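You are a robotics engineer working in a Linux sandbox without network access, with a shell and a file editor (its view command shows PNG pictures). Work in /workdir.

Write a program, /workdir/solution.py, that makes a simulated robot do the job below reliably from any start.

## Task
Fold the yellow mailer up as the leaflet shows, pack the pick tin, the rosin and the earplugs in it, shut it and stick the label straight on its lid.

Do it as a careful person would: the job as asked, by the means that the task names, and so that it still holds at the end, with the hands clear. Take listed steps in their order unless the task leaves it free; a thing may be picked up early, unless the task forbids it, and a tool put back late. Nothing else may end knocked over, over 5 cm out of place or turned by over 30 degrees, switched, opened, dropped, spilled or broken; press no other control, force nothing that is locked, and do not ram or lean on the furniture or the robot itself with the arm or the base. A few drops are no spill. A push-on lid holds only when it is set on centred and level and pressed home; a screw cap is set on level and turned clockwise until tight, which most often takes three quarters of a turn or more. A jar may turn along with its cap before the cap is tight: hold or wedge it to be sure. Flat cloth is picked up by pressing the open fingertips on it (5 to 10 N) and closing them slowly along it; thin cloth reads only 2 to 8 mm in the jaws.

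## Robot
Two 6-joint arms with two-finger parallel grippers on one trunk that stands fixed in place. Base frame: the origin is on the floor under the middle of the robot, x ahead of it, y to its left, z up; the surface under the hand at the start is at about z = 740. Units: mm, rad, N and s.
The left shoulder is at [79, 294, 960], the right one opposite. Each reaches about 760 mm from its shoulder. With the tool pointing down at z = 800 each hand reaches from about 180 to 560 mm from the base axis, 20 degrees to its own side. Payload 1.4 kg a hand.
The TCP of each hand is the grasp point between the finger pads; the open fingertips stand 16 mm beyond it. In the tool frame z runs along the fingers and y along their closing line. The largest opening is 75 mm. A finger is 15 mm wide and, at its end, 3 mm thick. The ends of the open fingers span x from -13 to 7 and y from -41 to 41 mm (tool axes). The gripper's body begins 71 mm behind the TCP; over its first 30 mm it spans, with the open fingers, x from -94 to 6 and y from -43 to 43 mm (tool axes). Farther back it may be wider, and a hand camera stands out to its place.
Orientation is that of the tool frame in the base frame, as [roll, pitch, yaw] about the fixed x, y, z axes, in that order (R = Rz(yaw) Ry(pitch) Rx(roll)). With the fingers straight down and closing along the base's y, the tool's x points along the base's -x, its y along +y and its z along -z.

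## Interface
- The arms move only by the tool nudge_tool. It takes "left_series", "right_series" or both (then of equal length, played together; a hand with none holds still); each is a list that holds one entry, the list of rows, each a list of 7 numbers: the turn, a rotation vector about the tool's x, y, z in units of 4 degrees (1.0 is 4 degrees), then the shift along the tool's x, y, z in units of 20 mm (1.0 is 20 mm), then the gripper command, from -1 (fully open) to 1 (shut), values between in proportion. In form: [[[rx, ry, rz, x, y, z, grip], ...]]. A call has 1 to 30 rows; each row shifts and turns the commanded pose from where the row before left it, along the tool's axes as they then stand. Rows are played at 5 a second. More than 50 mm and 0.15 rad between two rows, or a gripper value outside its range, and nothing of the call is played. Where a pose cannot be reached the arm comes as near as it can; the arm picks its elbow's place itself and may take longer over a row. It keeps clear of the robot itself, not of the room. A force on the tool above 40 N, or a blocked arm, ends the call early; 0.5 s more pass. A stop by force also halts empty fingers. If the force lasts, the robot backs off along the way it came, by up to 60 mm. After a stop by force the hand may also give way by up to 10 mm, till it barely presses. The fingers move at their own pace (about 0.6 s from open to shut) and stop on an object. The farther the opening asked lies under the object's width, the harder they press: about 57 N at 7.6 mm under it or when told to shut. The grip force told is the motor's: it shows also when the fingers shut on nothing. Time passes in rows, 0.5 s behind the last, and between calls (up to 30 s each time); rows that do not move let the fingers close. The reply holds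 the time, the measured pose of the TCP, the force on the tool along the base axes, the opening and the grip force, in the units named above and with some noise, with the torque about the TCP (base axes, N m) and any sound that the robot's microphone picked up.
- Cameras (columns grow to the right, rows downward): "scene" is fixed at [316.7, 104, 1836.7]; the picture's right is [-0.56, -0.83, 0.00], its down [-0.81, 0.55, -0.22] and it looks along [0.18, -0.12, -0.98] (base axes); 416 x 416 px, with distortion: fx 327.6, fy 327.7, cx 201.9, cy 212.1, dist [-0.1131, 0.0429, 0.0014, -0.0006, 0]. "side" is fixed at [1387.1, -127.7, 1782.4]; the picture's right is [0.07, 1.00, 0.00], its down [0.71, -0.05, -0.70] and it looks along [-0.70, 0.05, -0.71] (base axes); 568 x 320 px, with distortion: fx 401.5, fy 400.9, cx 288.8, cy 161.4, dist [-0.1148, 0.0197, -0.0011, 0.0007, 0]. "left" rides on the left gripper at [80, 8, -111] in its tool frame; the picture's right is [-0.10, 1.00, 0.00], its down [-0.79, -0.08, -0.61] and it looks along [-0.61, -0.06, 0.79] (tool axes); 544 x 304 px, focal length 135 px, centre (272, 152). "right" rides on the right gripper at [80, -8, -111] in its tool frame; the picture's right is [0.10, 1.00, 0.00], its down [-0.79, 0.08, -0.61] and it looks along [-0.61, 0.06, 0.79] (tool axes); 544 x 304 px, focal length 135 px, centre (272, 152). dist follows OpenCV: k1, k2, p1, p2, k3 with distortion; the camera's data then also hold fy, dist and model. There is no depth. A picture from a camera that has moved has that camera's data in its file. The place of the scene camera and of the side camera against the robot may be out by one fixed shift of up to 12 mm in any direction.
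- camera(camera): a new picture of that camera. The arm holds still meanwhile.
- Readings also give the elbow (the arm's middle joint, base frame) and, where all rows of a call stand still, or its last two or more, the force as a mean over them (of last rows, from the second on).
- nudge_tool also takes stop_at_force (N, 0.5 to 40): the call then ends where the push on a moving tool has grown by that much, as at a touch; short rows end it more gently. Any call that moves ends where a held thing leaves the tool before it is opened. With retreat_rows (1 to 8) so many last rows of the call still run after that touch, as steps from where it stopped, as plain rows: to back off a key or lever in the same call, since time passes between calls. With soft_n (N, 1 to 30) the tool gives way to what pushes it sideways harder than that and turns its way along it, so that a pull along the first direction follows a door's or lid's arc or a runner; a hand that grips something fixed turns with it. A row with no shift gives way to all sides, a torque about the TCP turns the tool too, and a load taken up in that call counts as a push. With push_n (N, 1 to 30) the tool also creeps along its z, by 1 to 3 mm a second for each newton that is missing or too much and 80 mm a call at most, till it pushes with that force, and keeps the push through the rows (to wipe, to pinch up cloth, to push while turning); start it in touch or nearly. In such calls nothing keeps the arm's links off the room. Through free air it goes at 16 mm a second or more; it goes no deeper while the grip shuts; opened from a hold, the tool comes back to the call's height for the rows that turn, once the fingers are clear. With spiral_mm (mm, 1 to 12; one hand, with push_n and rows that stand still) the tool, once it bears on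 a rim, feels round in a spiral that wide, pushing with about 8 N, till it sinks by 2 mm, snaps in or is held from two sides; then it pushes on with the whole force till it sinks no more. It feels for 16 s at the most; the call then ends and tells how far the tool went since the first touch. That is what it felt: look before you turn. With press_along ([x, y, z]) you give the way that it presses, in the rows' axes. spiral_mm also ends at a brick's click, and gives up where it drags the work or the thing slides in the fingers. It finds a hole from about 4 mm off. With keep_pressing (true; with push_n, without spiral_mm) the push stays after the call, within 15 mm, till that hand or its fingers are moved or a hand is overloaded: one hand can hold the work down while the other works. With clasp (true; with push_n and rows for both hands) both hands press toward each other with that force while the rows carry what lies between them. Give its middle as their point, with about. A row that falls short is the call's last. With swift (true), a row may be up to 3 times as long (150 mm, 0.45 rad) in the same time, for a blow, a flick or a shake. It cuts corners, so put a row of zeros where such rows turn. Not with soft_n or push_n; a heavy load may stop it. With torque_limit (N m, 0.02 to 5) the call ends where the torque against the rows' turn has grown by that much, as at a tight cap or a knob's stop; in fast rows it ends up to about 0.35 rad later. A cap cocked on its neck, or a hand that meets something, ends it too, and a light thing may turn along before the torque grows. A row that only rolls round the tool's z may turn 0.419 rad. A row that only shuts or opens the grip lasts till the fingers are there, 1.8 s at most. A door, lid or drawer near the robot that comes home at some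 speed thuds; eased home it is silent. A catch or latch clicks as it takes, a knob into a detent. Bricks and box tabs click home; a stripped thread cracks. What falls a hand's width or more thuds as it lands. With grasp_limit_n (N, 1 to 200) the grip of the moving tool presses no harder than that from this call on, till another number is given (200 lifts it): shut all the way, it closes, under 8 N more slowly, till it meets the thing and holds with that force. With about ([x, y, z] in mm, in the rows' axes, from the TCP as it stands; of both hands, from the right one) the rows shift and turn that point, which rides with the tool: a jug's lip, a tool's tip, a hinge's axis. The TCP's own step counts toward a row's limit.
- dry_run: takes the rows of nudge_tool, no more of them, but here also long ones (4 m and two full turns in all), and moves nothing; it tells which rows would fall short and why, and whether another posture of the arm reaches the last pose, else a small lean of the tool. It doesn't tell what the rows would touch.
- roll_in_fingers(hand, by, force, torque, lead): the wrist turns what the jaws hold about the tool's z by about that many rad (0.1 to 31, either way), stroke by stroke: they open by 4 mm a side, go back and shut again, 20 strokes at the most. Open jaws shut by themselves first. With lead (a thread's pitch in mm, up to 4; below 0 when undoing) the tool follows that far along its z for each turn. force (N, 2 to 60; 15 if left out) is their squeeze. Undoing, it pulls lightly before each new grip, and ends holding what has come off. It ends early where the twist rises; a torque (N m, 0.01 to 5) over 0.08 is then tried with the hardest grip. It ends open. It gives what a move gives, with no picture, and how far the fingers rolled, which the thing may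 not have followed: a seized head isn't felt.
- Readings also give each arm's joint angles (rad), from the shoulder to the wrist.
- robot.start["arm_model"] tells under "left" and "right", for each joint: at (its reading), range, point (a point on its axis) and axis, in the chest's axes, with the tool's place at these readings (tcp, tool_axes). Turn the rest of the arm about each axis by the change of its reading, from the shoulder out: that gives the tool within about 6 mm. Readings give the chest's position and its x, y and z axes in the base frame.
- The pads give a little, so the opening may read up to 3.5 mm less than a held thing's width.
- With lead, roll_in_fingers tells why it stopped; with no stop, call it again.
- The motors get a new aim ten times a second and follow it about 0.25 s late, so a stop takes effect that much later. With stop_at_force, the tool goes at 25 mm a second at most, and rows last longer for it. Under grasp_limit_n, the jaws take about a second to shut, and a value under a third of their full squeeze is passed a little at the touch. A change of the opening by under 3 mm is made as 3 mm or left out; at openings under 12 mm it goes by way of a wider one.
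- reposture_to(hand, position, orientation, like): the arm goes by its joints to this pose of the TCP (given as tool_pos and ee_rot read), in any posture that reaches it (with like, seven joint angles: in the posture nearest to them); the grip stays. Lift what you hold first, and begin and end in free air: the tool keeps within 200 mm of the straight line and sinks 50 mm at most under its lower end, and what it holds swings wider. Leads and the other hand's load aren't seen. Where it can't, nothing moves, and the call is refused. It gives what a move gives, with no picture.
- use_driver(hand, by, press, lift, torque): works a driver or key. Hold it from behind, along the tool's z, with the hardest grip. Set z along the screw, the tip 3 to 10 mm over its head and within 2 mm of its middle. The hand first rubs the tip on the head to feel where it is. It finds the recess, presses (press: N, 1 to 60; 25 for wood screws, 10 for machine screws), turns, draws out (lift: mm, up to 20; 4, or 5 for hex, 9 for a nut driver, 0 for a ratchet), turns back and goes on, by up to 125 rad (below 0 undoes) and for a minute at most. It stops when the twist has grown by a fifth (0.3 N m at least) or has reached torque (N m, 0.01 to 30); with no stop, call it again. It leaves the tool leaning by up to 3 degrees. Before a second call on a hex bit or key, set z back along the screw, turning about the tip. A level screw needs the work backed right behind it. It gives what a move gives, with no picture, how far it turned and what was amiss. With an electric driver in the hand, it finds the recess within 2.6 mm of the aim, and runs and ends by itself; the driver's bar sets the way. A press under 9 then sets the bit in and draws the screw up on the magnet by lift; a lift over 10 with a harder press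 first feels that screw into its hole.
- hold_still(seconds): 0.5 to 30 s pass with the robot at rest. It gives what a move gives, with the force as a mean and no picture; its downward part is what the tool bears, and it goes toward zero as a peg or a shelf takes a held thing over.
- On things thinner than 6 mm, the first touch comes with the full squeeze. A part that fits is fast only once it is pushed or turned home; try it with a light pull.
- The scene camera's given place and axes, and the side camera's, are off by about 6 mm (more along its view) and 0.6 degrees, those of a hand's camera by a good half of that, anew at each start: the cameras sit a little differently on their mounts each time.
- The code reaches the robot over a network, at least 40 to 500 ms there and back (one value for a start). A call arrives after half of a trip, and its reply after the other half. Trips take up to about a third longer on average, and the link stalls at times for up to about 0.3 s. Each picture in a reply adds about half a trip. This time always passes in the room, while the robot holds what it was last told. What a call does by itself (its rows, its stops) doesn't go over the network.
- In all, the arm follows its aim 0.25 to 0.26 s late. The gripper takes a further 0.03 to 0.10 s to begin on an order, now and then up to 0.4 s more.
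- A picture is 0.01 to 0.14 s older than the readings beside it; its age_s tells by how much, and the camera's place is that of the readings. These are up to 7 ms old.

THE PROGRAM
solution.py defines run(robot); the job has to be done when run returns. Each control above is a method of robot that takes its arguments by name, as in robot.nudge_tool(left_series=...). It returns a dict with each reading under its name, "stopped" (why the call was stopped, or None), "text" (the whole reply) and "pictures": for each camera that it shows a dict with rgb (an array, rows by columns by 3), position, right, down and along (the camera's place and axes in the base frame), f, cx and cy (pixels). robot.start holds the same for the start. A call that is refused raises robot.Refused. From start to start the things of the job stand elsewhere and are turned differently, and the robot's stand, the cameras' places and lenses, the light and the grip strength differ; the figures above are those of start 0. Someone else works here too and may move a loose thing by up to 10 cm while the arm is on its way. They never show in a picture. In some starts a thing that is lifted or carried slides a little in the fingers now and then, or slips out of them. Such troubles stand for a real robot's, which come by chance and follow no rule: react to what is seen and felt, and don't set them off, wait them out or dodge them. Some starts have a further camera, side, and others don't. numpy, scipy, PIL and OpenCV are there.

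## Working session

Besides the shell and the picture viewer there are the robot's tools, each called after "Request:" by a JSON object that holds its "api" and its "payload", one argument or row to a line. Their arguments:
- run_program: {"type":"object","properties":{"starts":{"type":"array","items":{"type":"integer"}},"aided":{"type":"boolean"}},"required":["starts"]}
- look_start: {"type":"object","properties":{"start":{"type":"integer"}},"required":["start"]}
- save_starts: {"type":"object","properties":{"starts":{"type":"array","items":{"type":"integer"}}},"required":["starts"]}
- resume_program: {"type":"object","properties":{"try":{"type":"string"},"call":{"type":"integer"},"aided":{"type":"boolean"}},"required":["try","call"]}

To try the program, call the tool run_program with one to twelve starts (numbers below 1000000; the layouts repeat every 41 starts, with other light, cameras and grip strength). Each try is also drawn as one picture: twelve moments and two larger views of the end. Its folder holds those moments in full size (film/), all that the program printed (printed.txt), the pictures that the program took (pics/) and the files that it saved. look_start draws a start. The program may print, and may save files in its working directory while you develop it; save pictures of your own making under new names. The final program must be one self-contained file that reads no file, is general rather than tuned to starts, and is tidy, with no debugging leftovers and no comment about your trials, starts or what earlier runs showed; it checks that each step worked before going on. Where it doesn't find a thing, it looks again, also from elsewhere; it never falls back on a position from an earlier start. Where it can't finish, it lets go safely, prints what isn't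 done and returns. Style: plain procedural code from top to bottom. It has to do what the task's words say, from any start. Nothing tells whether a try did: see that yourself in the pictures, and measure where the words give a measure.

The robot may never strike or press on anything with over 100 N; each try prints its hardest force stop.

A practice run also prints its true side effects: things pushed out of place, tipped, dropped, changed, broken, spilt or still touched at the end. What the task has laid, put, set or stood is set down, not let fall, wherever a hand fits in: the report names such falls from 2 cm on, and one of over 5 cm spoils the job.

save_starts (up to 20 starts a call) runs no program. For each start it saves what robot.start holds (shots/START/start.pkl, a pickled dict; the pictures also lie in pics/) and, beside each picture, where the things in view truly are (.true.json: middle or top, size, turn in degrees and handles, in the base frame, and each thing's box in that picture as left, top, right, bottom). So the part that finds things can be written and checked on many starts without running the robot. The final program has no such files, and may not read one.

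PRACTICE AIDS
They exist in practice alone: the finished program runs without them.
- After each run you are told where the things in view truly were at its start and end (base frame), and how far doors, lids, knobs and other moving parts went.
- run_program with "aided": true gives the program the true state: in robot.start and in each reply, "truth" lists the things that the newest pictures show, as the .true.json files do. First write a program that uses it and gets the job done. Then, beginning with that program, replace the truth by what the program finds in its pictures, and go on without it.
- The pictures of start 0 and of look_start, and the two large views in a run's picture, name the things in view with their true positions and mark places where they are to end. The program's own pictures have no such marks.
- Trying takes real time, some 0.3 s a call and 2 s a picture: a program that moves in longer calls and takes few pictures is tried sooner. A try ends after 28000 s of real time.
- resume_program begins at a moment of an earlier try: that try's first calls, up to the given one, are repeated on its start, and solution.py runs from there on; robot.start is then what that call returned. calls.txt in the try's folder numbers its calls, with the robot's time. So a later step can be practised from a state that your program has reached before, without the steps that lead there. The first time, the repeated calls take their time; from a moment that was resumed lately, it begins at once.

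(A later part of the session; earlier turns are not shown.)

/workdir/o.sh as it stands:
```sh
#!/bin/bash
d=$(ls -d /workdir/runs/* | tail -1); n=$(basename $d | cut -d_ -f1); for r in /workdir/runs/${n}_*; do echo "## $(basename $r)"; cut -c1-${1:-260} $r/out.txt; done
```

Request:
{"api": "run_program", "payload": {
  "starts": [12,22],
  "aided": true
}}

```text
start 12: the program ran to its end; ended at 158 s after 88 calls; force stops 0; side effects: none; picture: runs/022_start12/film.png
truly, at the start (base frame, mm): yellow mailer middle [334.0, 1.0, 741.0], turned -89.0 degrees; pick tin middle [260.0, 361.0, 748.0], turned -108.0 degrees; yellow mailer inside top [338.0, 1.0, 743.0], turned -89.0 degrees; rosin middle [469.0, 374.0, 748.0], turned -80.0 degrees; earplugs middle [374.0, 350.0, 748.0], turned -97.0 degrees; label middle [342.0, -362.0, 815.0], turned -102.0 degrees; yellow mailer left inner wall middle [330.0, 221.0, 741.0], turned to 0.0 degrees (shut 90.0, open 0.0); yellow mailer left wall top middle [330.0, 181.0, 741.0], turned to 0.0 degrees (shut 90.0, open 0.0); yellow mailer front wall middle [238.0, -1.0, 741.0], turned to 0.0 degrees (shut 90.0, open 0.0); yellow mailer right front ear middle [241.0, -128.0, 741.0], turned to -0.0 degrees (shut 90.0, open 0.0); yellow mailer left outer wall middle [331.0, 141.0, 741.0], turned to -0.0 degrees (shut 90.0, open 0.0); yellow mailer right outer wall middle [336.0, -140.0, 741.0], turned to -0.0 degrees (shut 90.0, open 0.0); yellow mailer left back ear middle [426.0, 129.0, 741.0], turned to 0.0 degrees (shut 90.0, open 0.0); yellow mailer right wall top middle [337.0, -180.0, 741.0], turned to 0.0 degrees (shut 90.0, open 0.0); yellow mailer back wall middle [430.0, 2.0,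 741.0], turned to -0.0 degrees (shut 90.0, open 0.0); yellow mailer left front ear middle [237.0, 125.0, 741.0], turned to -0.0 degrees (shut 90.0, open 0.0)
truly, at the end (base frame, mm): yellow mailer middle [334.0, 1.0, 742.0], turned -89.0 degrees; pick tin middle [260.0, 361.0, 748.0], turned -108.0 degrees; yellow mailer inside top [338.0, 1.0, 743.0], turned -89.0 degrees; rosin middle [469.0, 374.0, 748.0], turned -80.0 degrees; earplugs middle [374.0, 350.0, 748.0], turned -97.0 degrees; label middle [342.0, -362.0, 815.0], turned -102.0 degrees; yellow mailer left back ear middle [426.0, 129.0, 742.0], turned to 0.0 degrees (shut 90.0, open 0.0); yellow mailer left outer wall middle [331.0, 141.0, 741.0], turned to -0.0 degrees (shut 90.0, open 0.0); yellow mailer left wall top middle [330.0, 182.0, 742.0], turned to 0.1 degrees (shut 90.0, open 0.0); yellow mailer left inner wall middle [329.0, 221.0, 742.0], turned to -0.0 degrees (shut 90.0, open 0.0); yellow mailer left lid wing middle [521.0, 124.0, 742.0], turned to 0.0 degrees (shut 90.0, open 0.0); yellow mailer back wall middle [430.0, 3.0, 742.0], turned to 0.0 degrees (shut 90.0, open 0.0); yellow mailer left front ear middle [237.0, 125.0, 742.0], turned to 0.0 degrees (shut 90.0, open 0.0); yellow mailer lid middle [524.0, 4.0, 742.0], turned to -0.0 degrees (shut 90.0, open 0.0); yellow mailer front wall middle [238.0, -1.0, 742.0], turned to 0.0 degrees (shut 90.0, open 0.0); label feeder middle [379.0, -370.0, 777.0], turned -102.0 degrees
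truly, parts that move: yellow mailer left inner wall turns from 90 (shut) to 0 (open) degrees: 0 at the start, 0 to 0 on the way, -0 at the end; yellow mailer left wall top turns from 90 (shut) to 0 (open) degrees: 0 at the start, 0 to 0.1 on the way, 0.1 at the end; yellow mailer front wall turns from 90 (shut) to 0 (open) degrees: 0 at the start, 0 to 0 on the way, 0 at the end; yellow mailer right front ear turns from 90 (shut) to 0 (open) degrees: -0 at the start, -0 to -0 on the way, -0 at the end; yellow mailer left outer wall turns from 90 (shut) to 0 (open) degrees: -0 at the start, -0 to -0 on the way, -0 at the end; yellow mailer right outer wall turns from 90 (shut) to 0 (open) degrees: -0 at the start, -0 to -0 on the way, -0 at the end; yellow mailer left back ear turns from 90 (shut) to 0 (open) degrees: 0 at the start, 0 to 0 on the way, 0 at the end; yellow mailer right wall top turns from 90 (shut) to 0 (open) degrees: 0 at the start, 0 to 0 on the way, 0 at the end

start 22: the program ran to its end; ended at 133 s after 81 calls; force stops 0; side effects: none; picture: runs/022_start22/film.png
truly, at the start (base frame, mm): yellow mailer middle [402.0, -88.0, 741.0], turned -89.0 degrees; pick tin middle [314.0, 307.0, 748.0], turned -103.0 degrees; yellow mailer inside top [406.0, -88.0, 743.0], turned -89.0 degrees; rosin middle [522.0, 300.0, 748.0], turned 20.0 degrees; earplugs middle [409.0, 286.0, 748.0], turned -73.0 degrees; label middle [388.0, -455.0, 815.0], turned -80.0 degrees; yellow mailer left inner wall middle [398.0, 133.0, 741.0], turned to 0.0 degrees (shut 90.0, open 0.0); yellow mailer left wall top middle [399.0, 93.0, 741.0], turned to 0.0 degrees (shut 90.0, open 0.0); yellow mailer front wall middle [306.0, -90.0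, 741.0], turned to 0.0 degrees (shut 90.0, open 0.0); yellow mailer left outer wall middle [400.0, 53.0, 741.0], turned to -0.0 degrees (shut 90.0, open 0.0); yellow mailer left front ear middle [305.0, 37.0, 741.0], turned to -0.0 degrees (shut 90.0, open 0.0); yellow mailer left back ear middle [494.0, 40.0, 741.0], turned to 0.0 degrees (shut 90.0, open 0.0); yellow mailer right front ear middle [310.0, -216.0, 741.0], turned to -0.0 degrees (shut 90.0, open 0.0); yellow mailer right outer wall middle [405.0, -228.0, 741.0], turned to -0.0 degrees (shut 90.0, open 0.0); yellow mailer back wall middle [498.0, -86.0, 741.0], turned to -0.0 degrees (shut 90.0, open 0.0); yellow mailer right wall top middle [406.0, -269.0, 741.0], turned to 0.0 degrees (shut 90.0, open 0.0)
truly, at the end (base frame, mm): yellow mailer middle [401.0, -87.0, 742.0], turned -89.0 degrees; pick tin middle [314.0, 307.0, 748.0], turned -103.0 degrees; yellow mailer inside top [405.0, -87.0, 743.0], turned -89.0 degrees; rosin middle [522.0, 300.0, 748.0], turned 20.0 degrees; earplugs middle [409.0, 286.0, 748.0], turned -73.0 degrees; label middle [388.0, -455.0, 815.0], turned -80.0 degrees; yellow mailer left back ear middle [493.0, 41.0, 742.0], turned to 0.0 degrees (shut 90.0, open 0.0); yellow mailer left outer wall middle [398.0, 53.0, 741.0], turned to -0.0 degrees (shut 90.0, open 0.0); yellow mailer left wall top middle [397.0, 94.0, 742.0], turned to 0.1 degrees (shut 90.0, open 0.0); yellow mailer left inner wall middle [396.0, 133.0, 742.0], turned to -0.0 degrees (shut 90.0, open 0.0); yellow mailer left lid wing middle [589.0, 37.0, 742.0], turned to 0.0 degrees (shut 90.0, open 0.0); yellow mailer back wall middle [497.0, -85.0, 741.0], turned to -0.0 degrees (shut 90.0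, open 0.0); yellow mailer left front ear middle [304.0, 37.0, 742.0], turned to 0.0 degrees (shut 90.0, open 0.0); yellow mailer lid middle [592.0, -83.0, 741.0], turned to 0.0 degrees (shut 90.0, open 0.0); yellow mailer front wall middle [306.0, -89.0, 742.0], turned to 0.0 degrees (shut 90.0, open 0.0); yellow mailer right front ear middle [310.0, -216.0, 742.0], turned to -0.0 degrees (shut 90.0, open 0.0)
truly, parts that move: yellow mailer left inner wall turns from 90 (shut) to 0 (open) degrees: 0 at the start, 0 to 0 on the way, -0 at the end; yellow mailer left wall top turns from 90 (shut) to 0 (open) degrees: 0 at the start, 0 to 0.1 on the way, 0.1 at the end; yellow mailer front wall turns from 90 (shut) to 0 (open) degrees: 0 at the start, 0 to 0 on the way, 0 at the end; yellow mailer left outer wall turns from 90 (shut) to 0 (open) degrees: -0 at the start, -0 to -0 on the way, -0 at the end; yellow mailer left front ear turns from 90 (shut) to 0 (open) degrees: -0 at the start, -0 to -0 on the way, 0 at the end; yellow mailer left back ear turns from 90 (shut) to 0 (open) degrees: 0 at the start, 0 to 0 on the way, 0 at the end; yellow mailer right front ear turns from 90 (shut) to 0 (open) degrees: -0 at the start, -0 to -0 on the way, -0 at the end; yellow mailer right outer wall turns from 90 (shut) to 0 (open) degrees: -0 at the start, -0 to -0 on the way, -0 at the end
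```

```bash
cd /workdir; ./o.sh
```

```text
## 022_start12
342.8 -2.1 0.3 ([334.0, 1.0, 741.0], 1.0, 0) [array([ 0.3, -0.3,  1.2, -6.5, -2.8, -2.8]), array([-2. , -0.1,  0.9, -2.4, -1.1,  0.4])]
== mark cal call 38 t 82 real 63
(0, 0, 0, 0) down in tool [-0.01, -0.01, 1.0] support model 12.7 seen 13.0 [0.9, 0.4, 7.5]
(0, 20, 0, 0) down in tool [0.31, -0.02, 0.95] support model 13.1 seen 13.8 [-1.2, 0.4, 9.2]
(0, 40, 0, 0) down in tool [0.64, -0.01, 0.77] support model 12.2 seen 13.6 [-4.7, 1.3, 15.2]
(0, -20, 0, 0) down in tool [-0.35, -0.0, 0.94] support model 15.0 seen 14.8 [0.0, -0.1, 6.4]
(0, -35, 0, 0) the left hand cannot reach [387. 128. 783.]
(0, 0, -20, 0) down in tool [-0.01, 0.33, 0.94] support model 11.5 seen 12.8 [-1.3, -0.4, 3.6]
(0, 0, -45, 0) down in tool [-0.0, 0.7, 0.72] support model 8.5 seen 10.4 [-1.8, -0.4, 4.8]
(0, 0, -65, 0) down in tool [0.02, 0.9, 0.44] support model 4.3 seen nan [-2.2, -0.2, 5.3]
(0, 0, -40, 90) down in tool [0.63, 0.02, 0.78] support model 12.5 seen 14.1 [-1.9, 1.4, 9.0]
(0, 0, -60, 90) down in tool [0.85, 0.01, 0.53] support model 15.3 seen nan [-3.9, -4.7, 17.9]
(0, 0, -30, -70) down in tool [-0.45, 0.15, 0.88] support model 13.0 seen 15.0 [-1.0, 1.3, 6.1]
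end call 88 real 144
## 022_start22
399.5 -85.1 1.7 ([402.0, -88.0, 741.0], 1.0, 0) [array([-2.3,  0.6,  1.1,  2.1, -3.7, -1.5]), array([ 0.9, -0.2,  1. , -1. ,  0.6, -0.3])]
== mark cal call 36 t 71 real 56
(0, 0, 0, 0) down in tool [-0.01, -0.01, 1.0] support model 12.4 seen 14.9 [-1.5, 1.2, 6.7]
(0, 20, 0, 0) down in tool [0.32, -0.01, 0.95] support model 14.2 seen 15.6 [-0.4, 0.4, 7.8]
(0, 40, 0, 0) down in tool [0.64, -0.02, 0.77] support model 14.1 seen 14.6 [-3.2, 1.2, 11.7]
(0, -20, 0, 0) the left hand cannot reach [441.  46. 783.]
(0, -35, 0, 0) the left hand cannot reach [441.  46. 783.]
(0, 0, -20, 0) down in tool [-0.01, 0.33, 0.94] support model 12.3 seen 15.0 [-0.8, 0.2, 3.7]
(0, 0, -45, 0) down in tool [-0.02, 0.7, 0.72] support model 8.4 seen 11.2 [-2.5, 1.0, 5.3]
(0, 0, -65, 0) down in tool [0.0, 0.9, 0.44] support model 4.0 seen -8.4 [-0.6, 1.0, 4.0]
(0, 0, -40, 90) down in tool [0.63, 0.01, 0.77] support model 12.3 seen 14.7 [-1.1, 1.5, 6.8]
(0, 0, -60, 90) down in tool [0.86, 0.01, 0.52] support model 17.0 seen 20.2 [-3.4, -2.0, 13.6]
(0, 0, -30, -70) down in tool [-0.45, 0.15, 0.88] support model 13.0 seen 16.4 [-0.9, 1.8, 5.8]
end call 81 real 123
```

```bash
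cd /workdir; ls; wc -l src/*.py *.py
```

```text
__pycache__
cal1.pkl
cal1.py
cal2.py
cal3.py
cam.py
chk.py
dev.py
devlib.py
fit0.py
kin.py
lag.py
lib.py
mont.py
o.sh
pics
reach.py
runs
shots
show.py
sim.py
solution.py
src
start0
top.py
truth.py
v
  281 src/10_motion.py
  282 src/20_vision.py
   54 src/30_survey.py
   39 src/40_fold.py
   31 cal1.py
   40 cal2.py
   16 cal3.py
   16 cam.py
   12 chk.py
  100 dev.py
   63 devlib.py
   35 fit0.py
   38 kin.py
   27 lag.py
    8 lib.py
   17 mont.py
   26 reach.py
   15 show.py
   13 sim.py
   15 solution.py
   10 top.py
    7 truth.py
 1145 total
```

```bash
cd /workdir; cat src/10_motion.py
```

```text
"""Fold the mailer, pack it, shut it and label it.

Lengths are in mm, forces in N, angles of poses and creases in degrees.
"""
from collections import namedtuple
from types import SimpleNamespace

import cv2
import numpy as np
from scipy.ndimage import map_coordinates
from scipy.spatial.transform import Rotation

HANDS = ('left', 'right')
SIDE = {'left': 1, 'right': -1}
OTHER = {'left': 'right', 'right': 'left'}
TABLE = 740.0
UP = np.array([0.0, 0.0, 1.0])

S = SimpleNamespace()  # the robot and all that is known so far


class GiveUp(Exception):
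    """A step of the job cannot be done."""


# ---------------------------------------------------------------- geometry

def turn(axis, rad):
    x, y, z = axis
    k = np.array([[0, -z, y], [z, 0, -x], [-y, x, 0]])
    return np.eye(3) + np.sin(rad) * k + (1 - np.cos(rad)) * k @ k


def rot_x(deg):
    return turn((1, 0, 0), np.radians(deg))


def rot_y(deg):
    return turn((0, 1, 0), np.radians(deg))


def rot_z(deg):
    return turn((0, 0, 1), np.radians(deg))


def from_vector(vector):
    size = np.linalg.norm(vector)
    return turn(vector / size, size) if size > 1e-12 else np.eye(3)


def to_vector(rot):
    return Rotation.from_matrix(rot).as_rotvec()


def vec(*values):
    return np.array(values, float)


def unit(vector):
    return vector / np.linalg.norm(vector, axis=-1, keepdims=True).clip(1e-9)


def cos(deg):
    return np.cos(np.radians(deg))


def sin(deg):
    return np.sin(np.radians(deg))


def wrap(deg, period=360):
    return (deg + period / 2) % period - period / 2


def tool(yaw=0, tilt=0, roll=0, spin=0):
    """Tool pointing down, its fingers tilted ahead and rolled to the left, all turned by yaw."""
    return rot_z(yaw) @ rot_x(roll) @ rot_y(-tilt) @ np.diag([-1.0, 1, -1]) @ rot_z(spin)


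# ---------------------------------------------------------------- arms

JOINTS = [0, 1, 3, 4, 5, 6]                         # the readings that belong to real joints
STIFFNESS = vec(80, 80, 80, 10, 10, 10)             # N m / rad
STICTION = vec(4.5, 14, 11, 7, 7.5, 7) / 1000       # rad by which a joint trails its aim
TIP = vec(-3, 0, 16)                                # end of the shut fingers in the tool frame
OPEN, SHUT = 75, 0

Way = namedtuple('Way', 'point rot force tip', defaults=((0, 0, 0), TIP))


def read_arm(hand):
    model = S.reading['arm_model'][hand]
    chest = np.array(S.reading['chest position'])
    return SimpleNamespace(
        at=np.array(model['at'])[JOINTS], limits=np.array(model['range'])[JOINTS],
        points=np.array(model['point'])[JOINTS] + chest, axes=unit(np.array(model['axis'])[JOINTS]),
        tcp=np.array(model['tcp']) + chest, rot=Rotation.from_matrix(np.array(model['tool_axes']).T).as_matrix(),
        offset=np.zeros(6), mount=np.zeros(6), opening=OPEN)


def forward(hand, q):
    """Place, orientation and Jacobian of the TCP."""
    arm = S.arm[hand]
    rot, shift, points, axes = np.eye(3), np.zeros(3), [], []
    for point, axis, angle in zip(arm.points, arm.axes, q - arm.at):
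        points.append(rot @ point + shift)
        axes.append(rot @ axis)
        rot = rot @ turn(axis, angle)
        shift = points[-1] - rot @ point
    tcp = rot @ arm.tcp + shift
    return tcp, rot @ arm.rot, np.vstack([np.cross(axes, tcp - points).T, np.transpose(axes)])


def inverse(hand, tcp, rot, near):
    """Joint angles for a pose, or None where it is out of reach."""
    arm = S.arm[hand]
    low, high = (arm.limits + arm.offset[:, None] + [0.03, -0.03]).T
    weight = vec(1, 1, 1, 200, 200, 200)
    for q in (near, vec(0.5, 0.7, 1.4, 0.7, 1.57, 1.2), vec(0.5, 0.7, 1.4, 0.7, 1.57, -1.2)):
        for _ in range(40):
            here, facing, jacobian = forward(hand, q)
            miss = np.r_[tcp - here, to_vector(rot @ facing.T)] * weight
            if np.linalg.norm(miss) < 0.05:
                return q
            jacobian = jacobian * weight[:, None]
            change = np.linalg.solve(jacobian.T @ jacobian + 25 * np.eye(6), jacobian.T @ miss)
            q = np.clip(q + change * min(1, 0.4 / np.abs(change).max()), low, high)
    return None


def joints_for(hand, way, near=None):
    near = S.arm[hand].goal if near is None else near
    return inverse(hand, way.point - way.rot @ way.tip, way.rot, near)


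def read_joints(hand):
    return np.array(S.reading[hand + '_joint angles'])[JOINTS]


def read_pose(hand):
    return (np.array(S.reading[hand + '_tool_pos']),
            Rotation.from_euler('xyz', S.reading[hand + '_ee_rot']).as_matrix())


def where(hand, tip=TIP):
    """Where a point of the tool really is, and how the tool is turned."""
    tcp, rot, _ = forward(hand, read_joints(hand) + S.arm[hand].offset)
    return Way(tcp + rot @ tip, rot, tip=tip)


def felt(hand):
    return np.array(S.reading.get(hand + '_mean force', S.reading[hand + '_contact_force']))


def opening(hand):
    return S.reading[hand + '_opening']


def take_over(hand):
    """Plan on from where the arm has come to rest."""
    arm = S.arm[hand]
    arm.aim, arm.goal = read_pose(hand), read_joints(hand) + arm.offset
    arm.force, arm.drift = np.zeros(3), np.zeros(6)


def aim_for(hand, q, force, tip):
    """The pose to command so that the soft arm rests at q while its tip pushes with this force."""
    arm = S.arm[hand]
    arm.drift = np.clip(arm.drift + (q - arm.goal) / 0.004, -1, 1)
    arm.goal, arm.force = q, force
    _, rot, jacobian = forward(hand, q)
    torque = (jacobian[:3].T @ force + jacobian[3:].T @ np.cross(rot @ tip, force)) / 1000
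    motors = q - arm.offset + torque / STIFFNESS + arm.drift * STICTION
    return forward(hand, np.clip(motors, *(arm.limits + [0.005, -0.005]).T))[:2]


def plan(hand, ways, step):
    """Aims that lead the tip along straight lines through these ways."""
    arm, aims = S.arm[hand], []
    for way in ways:
        tcp, rot, _ = forward(hand, arm.goal)
        point, force, swing = tcp + rot @ way.tip, arm.force, to_vector(rot.T @ way.rot)
        rows = np.linalg.norm([way.point - point, swing, way.force - force], axis=1) / (step, 0.1, 4)
        rows = max(1, int(np.ceil(rows.max() - 0.02)))
        for share in np.arange(1, rows + 1) / rows:
            between = Way(point + share * (way.point - point), rot @ from_vector(share * swing), tip=way.tip)
            q = joints_for(hand, between)
            if q is None or np.abs(q - arm.goal).max() > 0.7:
                take_over(hand)
                raise GiveUp(f'the {hand} hand cannot reach {np.round(between.point)}')
            aims.append(aim_for(hand, q, force + share * (way.force - force), way.tip))
    return aims


def rows_to(hand, aims):
    """Rows of nudge_tool that pass through these aims."""
    arm, rows = S.arm[hand], []
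    for tcp, rot in aims:
        start, facing = arm.aim
        swing = to_vector(facing.T @ rot)
        parts = int(max(np.linalg.norm(tcp - start) / 49, np.linalg.norm(swing) / 0.147)) + 1
        for part in range(parts):
            shift = (facing @ from_vector(swing * part / parts)).T @ (tcp - start)
            row = np.r_[np.degrees(swing) / 4 / parts, shift / 20 / parts, 1 - 2 * arm.opening / OPEN]
            rows.append(row.tolist())
        arm.aim = (tcp, rot)
    return rows


def play(aims, rest=0, **options):
    """Play the aims of one or both hands; tells whether they were played to their end."""
    rows = {hand: rows_to(hand, aims[hand]) for hand in aims}
    count = max(map(len, rows.values())) + rest
    for hand in rows:
        rows[hand] += rows_to(hand, [S.arm[hand].aim] * (count - len(rows[hand])))
    for first in range(0, count, 30):
        series = {hand + '_series': [rows[hand][first:first + 30]] for hand in rows}
        S.reading = S.robot.nudge_tool(**series, **options)
        if S.reading['stopped'] or 'out of reach' in S.reading['text']:
            for hand in rows:
                take_over(hand)
            return False
    return True


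def move(hand, *ways, step=30, rest=0, jaws=None, **options):
    """Lead the tip along straight lines, by step mm a row."""
    if jaws is not None:
        S.arm[hand].opening = jaws
    return play({hand: plan(hand, ways, step)}, rest, **options)


def plan_swing(hand, ways):
    """Aims that turn all joints evenly from way to way."""
    arm, aims = S.arm[hand], []
    for way in ways:
        start, end = arm.goal, joints_for(hand, way)
        if end is None:
            take_over(hand)
            raise GiveUp(f'the {hand} hand cannot reach {np.round(way.point)}')
        rows = int(np.linalg.norm((end - start) * vec(1.3, 1, 1, 1, 1, 1)) / 0.12) + 1
        aims += [aim_for(hand, start + (end - start) * row / rows, np.zeros(3), TIP) for row in range(1, rows + 1)]
    return aims


def swing(hand, *ways, rest=0, jaws=None):
    """Go through free air."""
    if jaws is not None:
        S.arm[hand].opening = jaws
    return play({hand: plan_swing(hand, ways)}, rest)


def settle(hand, within=1.5):
    """Take up what the joints' friction has left of the last move."""
    arm = S.arm[hand]
    for _ in range(3):
        miss = arm.goal - arm.offset - read_joints(hand)
        if np.linalg.norm(forward(hand, arm.goal)[0] - where(hand, np.zeros(3)).point) < within:
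            return
        off = np.abs(miss) > 0.002
        onward = arm.drift * miss > 0
        drift = np.where(onward, arm.drift + miss / STICTION, 0.9 * np.sign(miss))
        arm.drift = np.where(off, drift, 0).clip(-2.5, 2.5)
        motors = arm.goal - arm.offset + arm.drift * STICTION
        play({hand: [forward(hand, np.clip(motors, *(arm.limits + [0.005, -0.005]).T))[:2]]}, rest=1)


def set_jaws(hand, width, rest=3, **options):
    S.arm[hand].opening = width
    return play({hand: []}, rest, **options)


def wait(seconds):
    S.reading = S.robot.hold_still(seconds=seconds)


def begin(robot):
    S.robot, S.reading = robot, robot.start
    S.arm = {hand: read_arm(hand) for hand in HANDS}
    for hand in HANDS:
        take_over(hand)
```

```bash
cd /workdir; cat src/20_vision.py
```

```text
# ---------------------------------------------------------------- the mailer
# Its frame: origin on the table under the middle of the bottom, x toward the lid, y to the left.

CARD = 3.0
DEPTH, WIDTH, HEIGHT = 59.0, 103.4, 74.0    # from the middle to the bottom's creases; height of a wall
LID = 115.6                                 # from the lid's crease to that of the tuck flap

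Panel = namedtuple('Panel', 'parent crease outward outline')


def cut_blank():
    """The panels of the flat blank, each after the one that it hangs on."""
    def mirrored(half):
        return half + [(x, -y) for x, y in reversed(half)]

    panels = {
        'bottom': Panel(None, None, None, mirrored([(-DEPTH, WIDTH), (DEPTH, WIDTH)])),
        'front': Panel('bottom', (-DEPTH, 0), (-1, 0), mirrored([(-132.5, 11), (-132.5, 100), (-DEPTH, 100)])),
        'back': Panel('bottom', (DEPTH, 0), (1, 0), mirrored([(DEPTH, 100), (132.7, 100)])),
        'lid': Panel('back', (132.7, 0), (1, 0), mirrored([(132.7, 92), (248.3, 92)])),
        'tuck': Panel('lid', (248.3, 0), (1, 0), mirrored([(248.3, 87), (296, 87), (310, 81), (315, 68)]))}
    ear = [(62, 100), (62, 151), (66, 155), (115, 155), (128.5, 131), (131, 100)]
    wing = [(137, 92), (139.5, 108), (149, 125), (165, 142), (184, 156), (219, 156), (241, 92)]
    for hand, side in SIDE.items():
        for name, parent, outline in (
                ('front ear', 'front', [(-x, y) for x, y in ear]), ('back ear', 'back', ear), ('wing', 'lid', wing),
                ('outer', 'bottom', [(-60, WIDTH), (-60, 177.4), (60, 177.4), (60, WIDTH)]),
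                ('rim', hand + ' outer', [(-58, 177.4), (-58, 184.1), (58, 184.1), (58, 177.4)]),
                ('inner', hand + ' rim', [(-56, 184.1), (-53.5, 257), (53.5, 257), (56, 184.1)])):
            outline = [(x, side * y) for x, y in outline]
            panels[f'{hand} {name}'] = Panel(parent, (0, outline[0][1]), (0, side), outline)
    return panels


PANELS = cut_blank()
CREASES = list(PANELS)[1:]


def flat_mailer(x, y, yaw):
    return {'x': x, 'y': y, 'yaw': yaw, **dict.fromkeys(CREASES, 0.0)}


def unfold(mailer):
    """For each panel, the turn and shift that take its place in the blank to its place in the room."""
    frames = {'bottom': (rot_z(mailer['yaw']), vec(mailer['x'], mailer['y'], TABLE + CARD / 2))}
    for name in CREASES:
        panel = PANELS[name]
        rot, shift = frames[panel.parent]
        bend = turn((panel.outward[1], -panel.outward[0], 0), np.radians(mailer[name]))
        pivot = vec(*panel.crease, 0)
        frames[name] = rot @ bend, shift + rot @ (pivot - bend @ pivot)
    return frames


def on_panel(name, x, y, z=0, mailer=None):
    """The place in the room of a point of the blank; z is its height over the card's middle."""
    rot, shift = unfold(mailer or S.mailer)[name]
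    return shift + rot @ (x, y, z)


def edge_samples():
    """Points along the panels' edges: panel number, place in the blank, direction out of the panel."""
    numbers, points, normals = [], [], []
    for number, panel in enumerate(PANELS.values()):
        corners = np.array(panel.outline, float)
        for start, end in zip(corners, np.roll(corners, -1, axis=0)):
            length = np.linalg.norm(end - start)
            normal = vec(end[1] - start[1], start[0] - end[0]) / length
            normal *= np.sign(normal @ (start - corners.mean(axis=0)))
            count = int(length / 6) if length > 12 and abs(start[0] + 132.5) + abs(length - 22) > 1 else 0
            for share in (np.arange(count) + 0.5) / max(count, 1):
                numbers.append(number)
                points.append([*(start + share * (end - start)), 0])
                normals.append([*normal, 0])
    return np.array(numbers), np.array(points), np.array(normals)


EDGE_PANEL, EDGE_POINT, EDGE_NORMAL = edge_samples()


def placed(mailer, numbers, points):
    rots, shifts = map(np.array, zip(*unfold(mailer).values()))
    return np.einsum('nij,nj->ni', rots[numbers], points) + shifts[numbers]


def card_hits(mailer, origin, targets):
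    """For rays from origin through the targets, the share of the way at which each panel is met."""
    hits = np.full((len(PANELS), len(targets)), np.inf)
    for number, (name, (rot, shift)) in enumerate(unfold(mailer).items()):
        start, way = (origin - shift) @ rot, (targets - origin) @ rot
        share = -start[2] / np.where(np.abs(way[:, 2]) < 1e-9, 1e-9, way[:, 2])
        corners = np.array(PANELS[name].outline, float)
        sides = np.roll(corners, -1, axis=0) - corners
        offsets = (start[:2] + share[:, None] * way[:, :2])[:, None] - corners
        cross = sides[:, 0] * offsets[..., 1] - sides[:, 1] * offsets[..., 0]
        inside = ((cross >= 0).all(axis=1) | (cross <= 0).all(axis=1)) & (share > 0)
        hits[number, inside] = share[inside]
    return hits


# ---------------------------------------------------------------- pictures

def develop(camera, picture):
    """A picture with its camera's data and with maps of brightness and of yellow."""
    view = SimpleNamespace(camera=camera, rgb=picture['rgb'].astype(np.float32), lens=picture.get('dist'),
                           focus=vec(picture['f'], picture.get('fy', picture['f'])),
                           centre=vec(picture['cx'], picture['cy']))
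    axes = np.array([picture['right'], picture['down'], picture['along']]).T
    view.place, view.axes = np.array(picture['position']), Rotation.from_matrix(axes).as_matrix()
    red, green, blue = np.moveaxis(view.rgb, 2, 0)
    view.bright, view.chroma = (red + green) / 2, (red + green) / 2 - blue
    view.yellow = (view.chroma > 0.5 * view.bright + 5) & (green > 0.6 * red) & (green < 1.1 * red)
    if camera in HANDS:
        tcp, rot = read_pose(camera)
        view.joints, view.seat = read_joints(camera), (rot.T @ (view.place - tcp), rot.T @ view.axes)
        view.place, view.axes = camera_pose(view, S.arm[camera].offset, S.arm[camera].mount)
    return view


def camera_pose(view, offset, mount):
    tcp, rot, _ = forward(view.camera, view.joints + offset)
    return tcp + rot @ (view.seat[0] + mount[:3]), rot @ from_vector(mount[3:]) @ view.seat[1]


def snap(camera):
    return develop(camera, S.robot.camera(camera=camera)['pictures'][camera])


def project(view, points, pose=None):
    place, axes = pose or (view.place, view.axes)
    local = (points - place) @ axes
    flat = local[..., :2] / np.maximum(local[..., 2:], 1e-3)
    if view.lens is not None:
        square = np.minimum((flat ** 2).sum(axis=-1, keepdims=True), 1.5)
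        flat = flat * (1 + view.lens[0] * square + view.lens[1] * square ** 2)
    return (flat * view.focus + view.centre).clip(-5000, 5000)


def sample(image, pixels):
    return map_coordinates(image, [pixels[..., 1], pixels[..., 0]], output=np.float32, order=1, cval=np.nan)


def least_squares(residual, start, spread, scale, rounds=4):
    """Robust fit of parameters that are known to lie near zero by about spread; also gives their doubt."""
    values = start
    for _ in range(rounds):
        miss = residual(values)
        slope = np.array([residual(values + step) - miss for step in np.diag(spread * 1e-3)]).T * 1e3
        weight = 1 / (1 + (miss / scale) ** 2) / scale ** 2
        normal = slope.T @ (slope * weight[:, None]) + np.eye(len(values))
        values = values - spread * np.linalg.solve(normal, slope.T @ (weight * miss) + values / spread)
    return values, spread * np.sqrt(np.diag(np.linalg.inv(normal)))


def outline_in(view, mailer, pose=None):
    """The mailer's visible edge points: their numbers, places in the blank, pixels, outward directions
    in the picture, and whether more card lies behind them."""
    place, axes = pose or (view.place, view.axes)
    middle = placed(mailer, EDGE_PANEL, EDGE_POINT)
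    out, up = (placed(mailer, EDGE_PANEL, EDGE_POINT + way) - middle for way in (EDGE_NORMAL, UP))
    along = np.cross(out, up)
    across = unit(np.cross(along, middle - place))
    across *= np.sign((across * out).sum(axis=1))[:, None]
    lift = np.sign(((place - middle) * up).sum(axis=1))[:, None] * CARD / 2
    points = middle + up * lift
    pixels = project(view, points, pose)
    tangent = unit(project(view, points + along, pose) - pixels)
    normal = project(view, points + across, pose) - pixels
    normal = unit(normal - tangent * (normal * tangent).sum(axis=1)[:, None])
    distance = np.linalg.norm(points - place, axis=1)
    hidden = (card_hits(mailer, place, points) < 1 - 6 / distance).any(axis=0)
    beyond = card_hits(mailer, place, points + across * (2 + distance[:, None] / 100)).min(axis=0)
    height, width = view.bright.shape
    keep = (~hidden & (np.abs(beyond - 1) * distance > 8) & ((points - place) @ axes[:, 2] > 20)
            & (pixels > 3).all(axis=1) & (pixels < (width - 4, height - 4)).all(axis=1))
    return EDGE_PANEL[keep], (EDGE_POINT + UP * lift)[keep], pixels[keep], normal[keep], np.isfinite(beyond[keep])


def match_outline(view, mailer, reach, pose=None):
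    """Find the mailer's silhouette within reach pixels of where it is expected."""
    numbers, points, pixels, normals, backed = outline_in(view, mailer, pose)
    steps = np.arange(-reach - 2, reach + 3.1, 0.5)
    lines = pixels[:, None] + normals[:, None] * steps[:, None]
    chroma, bright = sample(view.chroma, lines), sample(view.bright, lines)
    yellow = sample(view.yellow, lines) > 0.5
    border = yellow[:, :-10] & ~yellow[:, 10:] & (bright[:, 10:] > 0.4 * bright[:, :-10])
    fall = np.nan_to_num(chroma[:, 3:-7] - chroma[:, 5:-5]).clip(0)
    best = (fall * border / (1 + (steps[4:-6] / reach) ** 2)).argmax(axis=1)
    weight = fall ** 2 * (np.abs(np.arange(fall.shape[1]) - best[:, None]) <= 2)
    shift = (weight * steps[4:-6]).sum(axis=1) / (weight.sum(axis=1) + 1e-9)
    good = ~backed & ((fall * border).max(axis=1) > 8)
    return numbers[good], points[good], (pixels + normals * shift[:, None])[good], normals[good]


def fit_camera(view, mailer):
    """Where the camera must be for its picture to show this mailer; None if it does not."""
    def moved(change):
        return view.place + change[:3], from_vector(change[3:]) @ view.axes

    def residual(change):
        return ((project(view, points, moved(change)) - pixels) * normals).sum(axis=1)

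    change = np.zeros(6)
    for reach in (20, 12, 7, 4, 2.5):
        numbers, points, pixels, normals = match_outline(view, mailer, reach, moved(change))
        if len(points) < 50:
            return None
        points = placed(mailer, numbers, points)
        change, _ = least_squares(residual, change, vec(30, 30, 30, 0.1, 0.1, 0.1), reach / 4)
    return moved(change) if np.median(np.abs(residual(change))) < 0.6 else None


def top_view(view, image, height, step):
    """An image laid out on the plane at this height: rows along x from 0, columns along y from -700."""
    x, y = np.meshgrid(np.arange(0, 900, step), np.arange(-700, 700, step), indexing='ij')
    return sample(image, project(view, np.dstack([x, y, np.full(x.shape, height)])))


def find_blank(views):
    """The rough place of the flat blank, and how well it fits there."""
    step, half = 5, 72
    votes = sum(np.nan_to_num(top_view(view, np.where(view.yellow, 1, -1.0 * (view.bright > 60)), TABLE, step))
                for view in views)
    votes = cv2.copyMakeBorder(np.sign(votes).astype(np.float32), half, half, half, half, cv2.BORDER_CONSTANT)
    best = (-1, None)
    for yaw in range(-180, 180, 3):
        shape = np.zeros((2 * half + 1, 2 * half + 1), np.float32)
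        for panel in PANELS.values():
            corners = (np.array(panel.outline) @ rot_z(yaw)[:2, :2].T)[:, ::-1] / step + half
            cv2.fillPoly(shape, [np.round(corners).astype(np.int32)], 1)
        pattern = 2 * shape - cv2.dilate(shape, np.ones((11, 11)))
        _, score, _, (column, row) = cv2.minMaxLoc(cv2.matchTemplate(votes, pattern, cv2.TM_CCORR))
        if score / np.abs(pattern).sum() > best[0]:
            best = score / np.abs(pattern).sum(), flat_mailer(row * step, column * step - 700, yaw)
    return best


def fit_arms(views, mailer):
    """Find the joints' zero errors and the cameras' seats from views of the flat blank.
    Gives the blank's place and the share of the views that agree."""
    def residual(values):
        shift, misses = vec(*values[24:26], 0), []
        for view, (place, axes) in seen:
            own = values[:12] if view.camera == 'left' else values[12:24]
            model, facing = camera_pose(view, own[:6], own[6:])
            place, axes = middle + shift + rot_z(values[26]) @ (place - middle), rot_z(values[26]) @ axes
            misses += [place - model + 170 * (axes - facing)[:, 2], 250 * to_vector(axes @ facing.T)]
        return np.concatenate(misses)

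    middle = vec(mailer['x'], mailer['y'], 0)
    seen = [(view, pose) for view in views if (pose := fit_camera(view, mailer))]
    if min(sum(view.camera == hand for view, _ in seen) for hand in HANDS) < 4:
        return mailer, 0
    own = [0.02, 0.015, 0.015, 0.03, 0.03, 0.03, 2, 2, 2, 0.007, 0.007, 0.007]
    values, spread = np.zeros(27), vec(*own, *own, 30, 30, 5)
    for scale in (20, 5, 1.5):
        values, _ = least_squares(residual, values, spread, scale, rounds=2)
    for hand, own in zip(HANDS, (values[:12], values[12:24])):
        S.arm[hand].goal = S.arm[hand].goal + own[:6] - S.arm[hand].offset
        S.arm[hand].offset, S.arm[hand].mount = own[:6], own[6:]
    agree = np.mean(np.abs(residual(values)).reshape(-1, 6).max(axis=1) < 6)
    return flat_mailer(*(vec(mailer['x'], mailer['y'], mailer['yaw']) + values[24:])), agree


def track(views, creases=(), reaches=(14, 8, 4, 2.5), mailer=None):
    """Fit the mailer's place and these creases to the views. Gives the fit and the doubt of each value."""
    def changed(values):
        return {**mailer, **{name: mailer[name] + value for name, value in zip(names, values)}}

    def residual(values):
        state = changed(values)
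        return np.concatenate([((project(view, placed(state, numbers, points)) - pixels) * normals).sum(axis=1)
                               for view, (numbers, points, pixels, normals) in zip(views, matches)])

    mailer, names = mailer or S.mailer, ['x', 'y', 'yaw', *creases]
    values, spread = np.zeros(len(names)), vec(8, 8, 3, *[6] * len(creases))
    for reach in reaches:
        matches = [match_outline(view, changed(values), reach) for view in views]
        values, doubt = least_squares(residual, values, spread, max(1, reach / 3), rounds=2)
    return changed(values), dict(zip(names, doubt))
```

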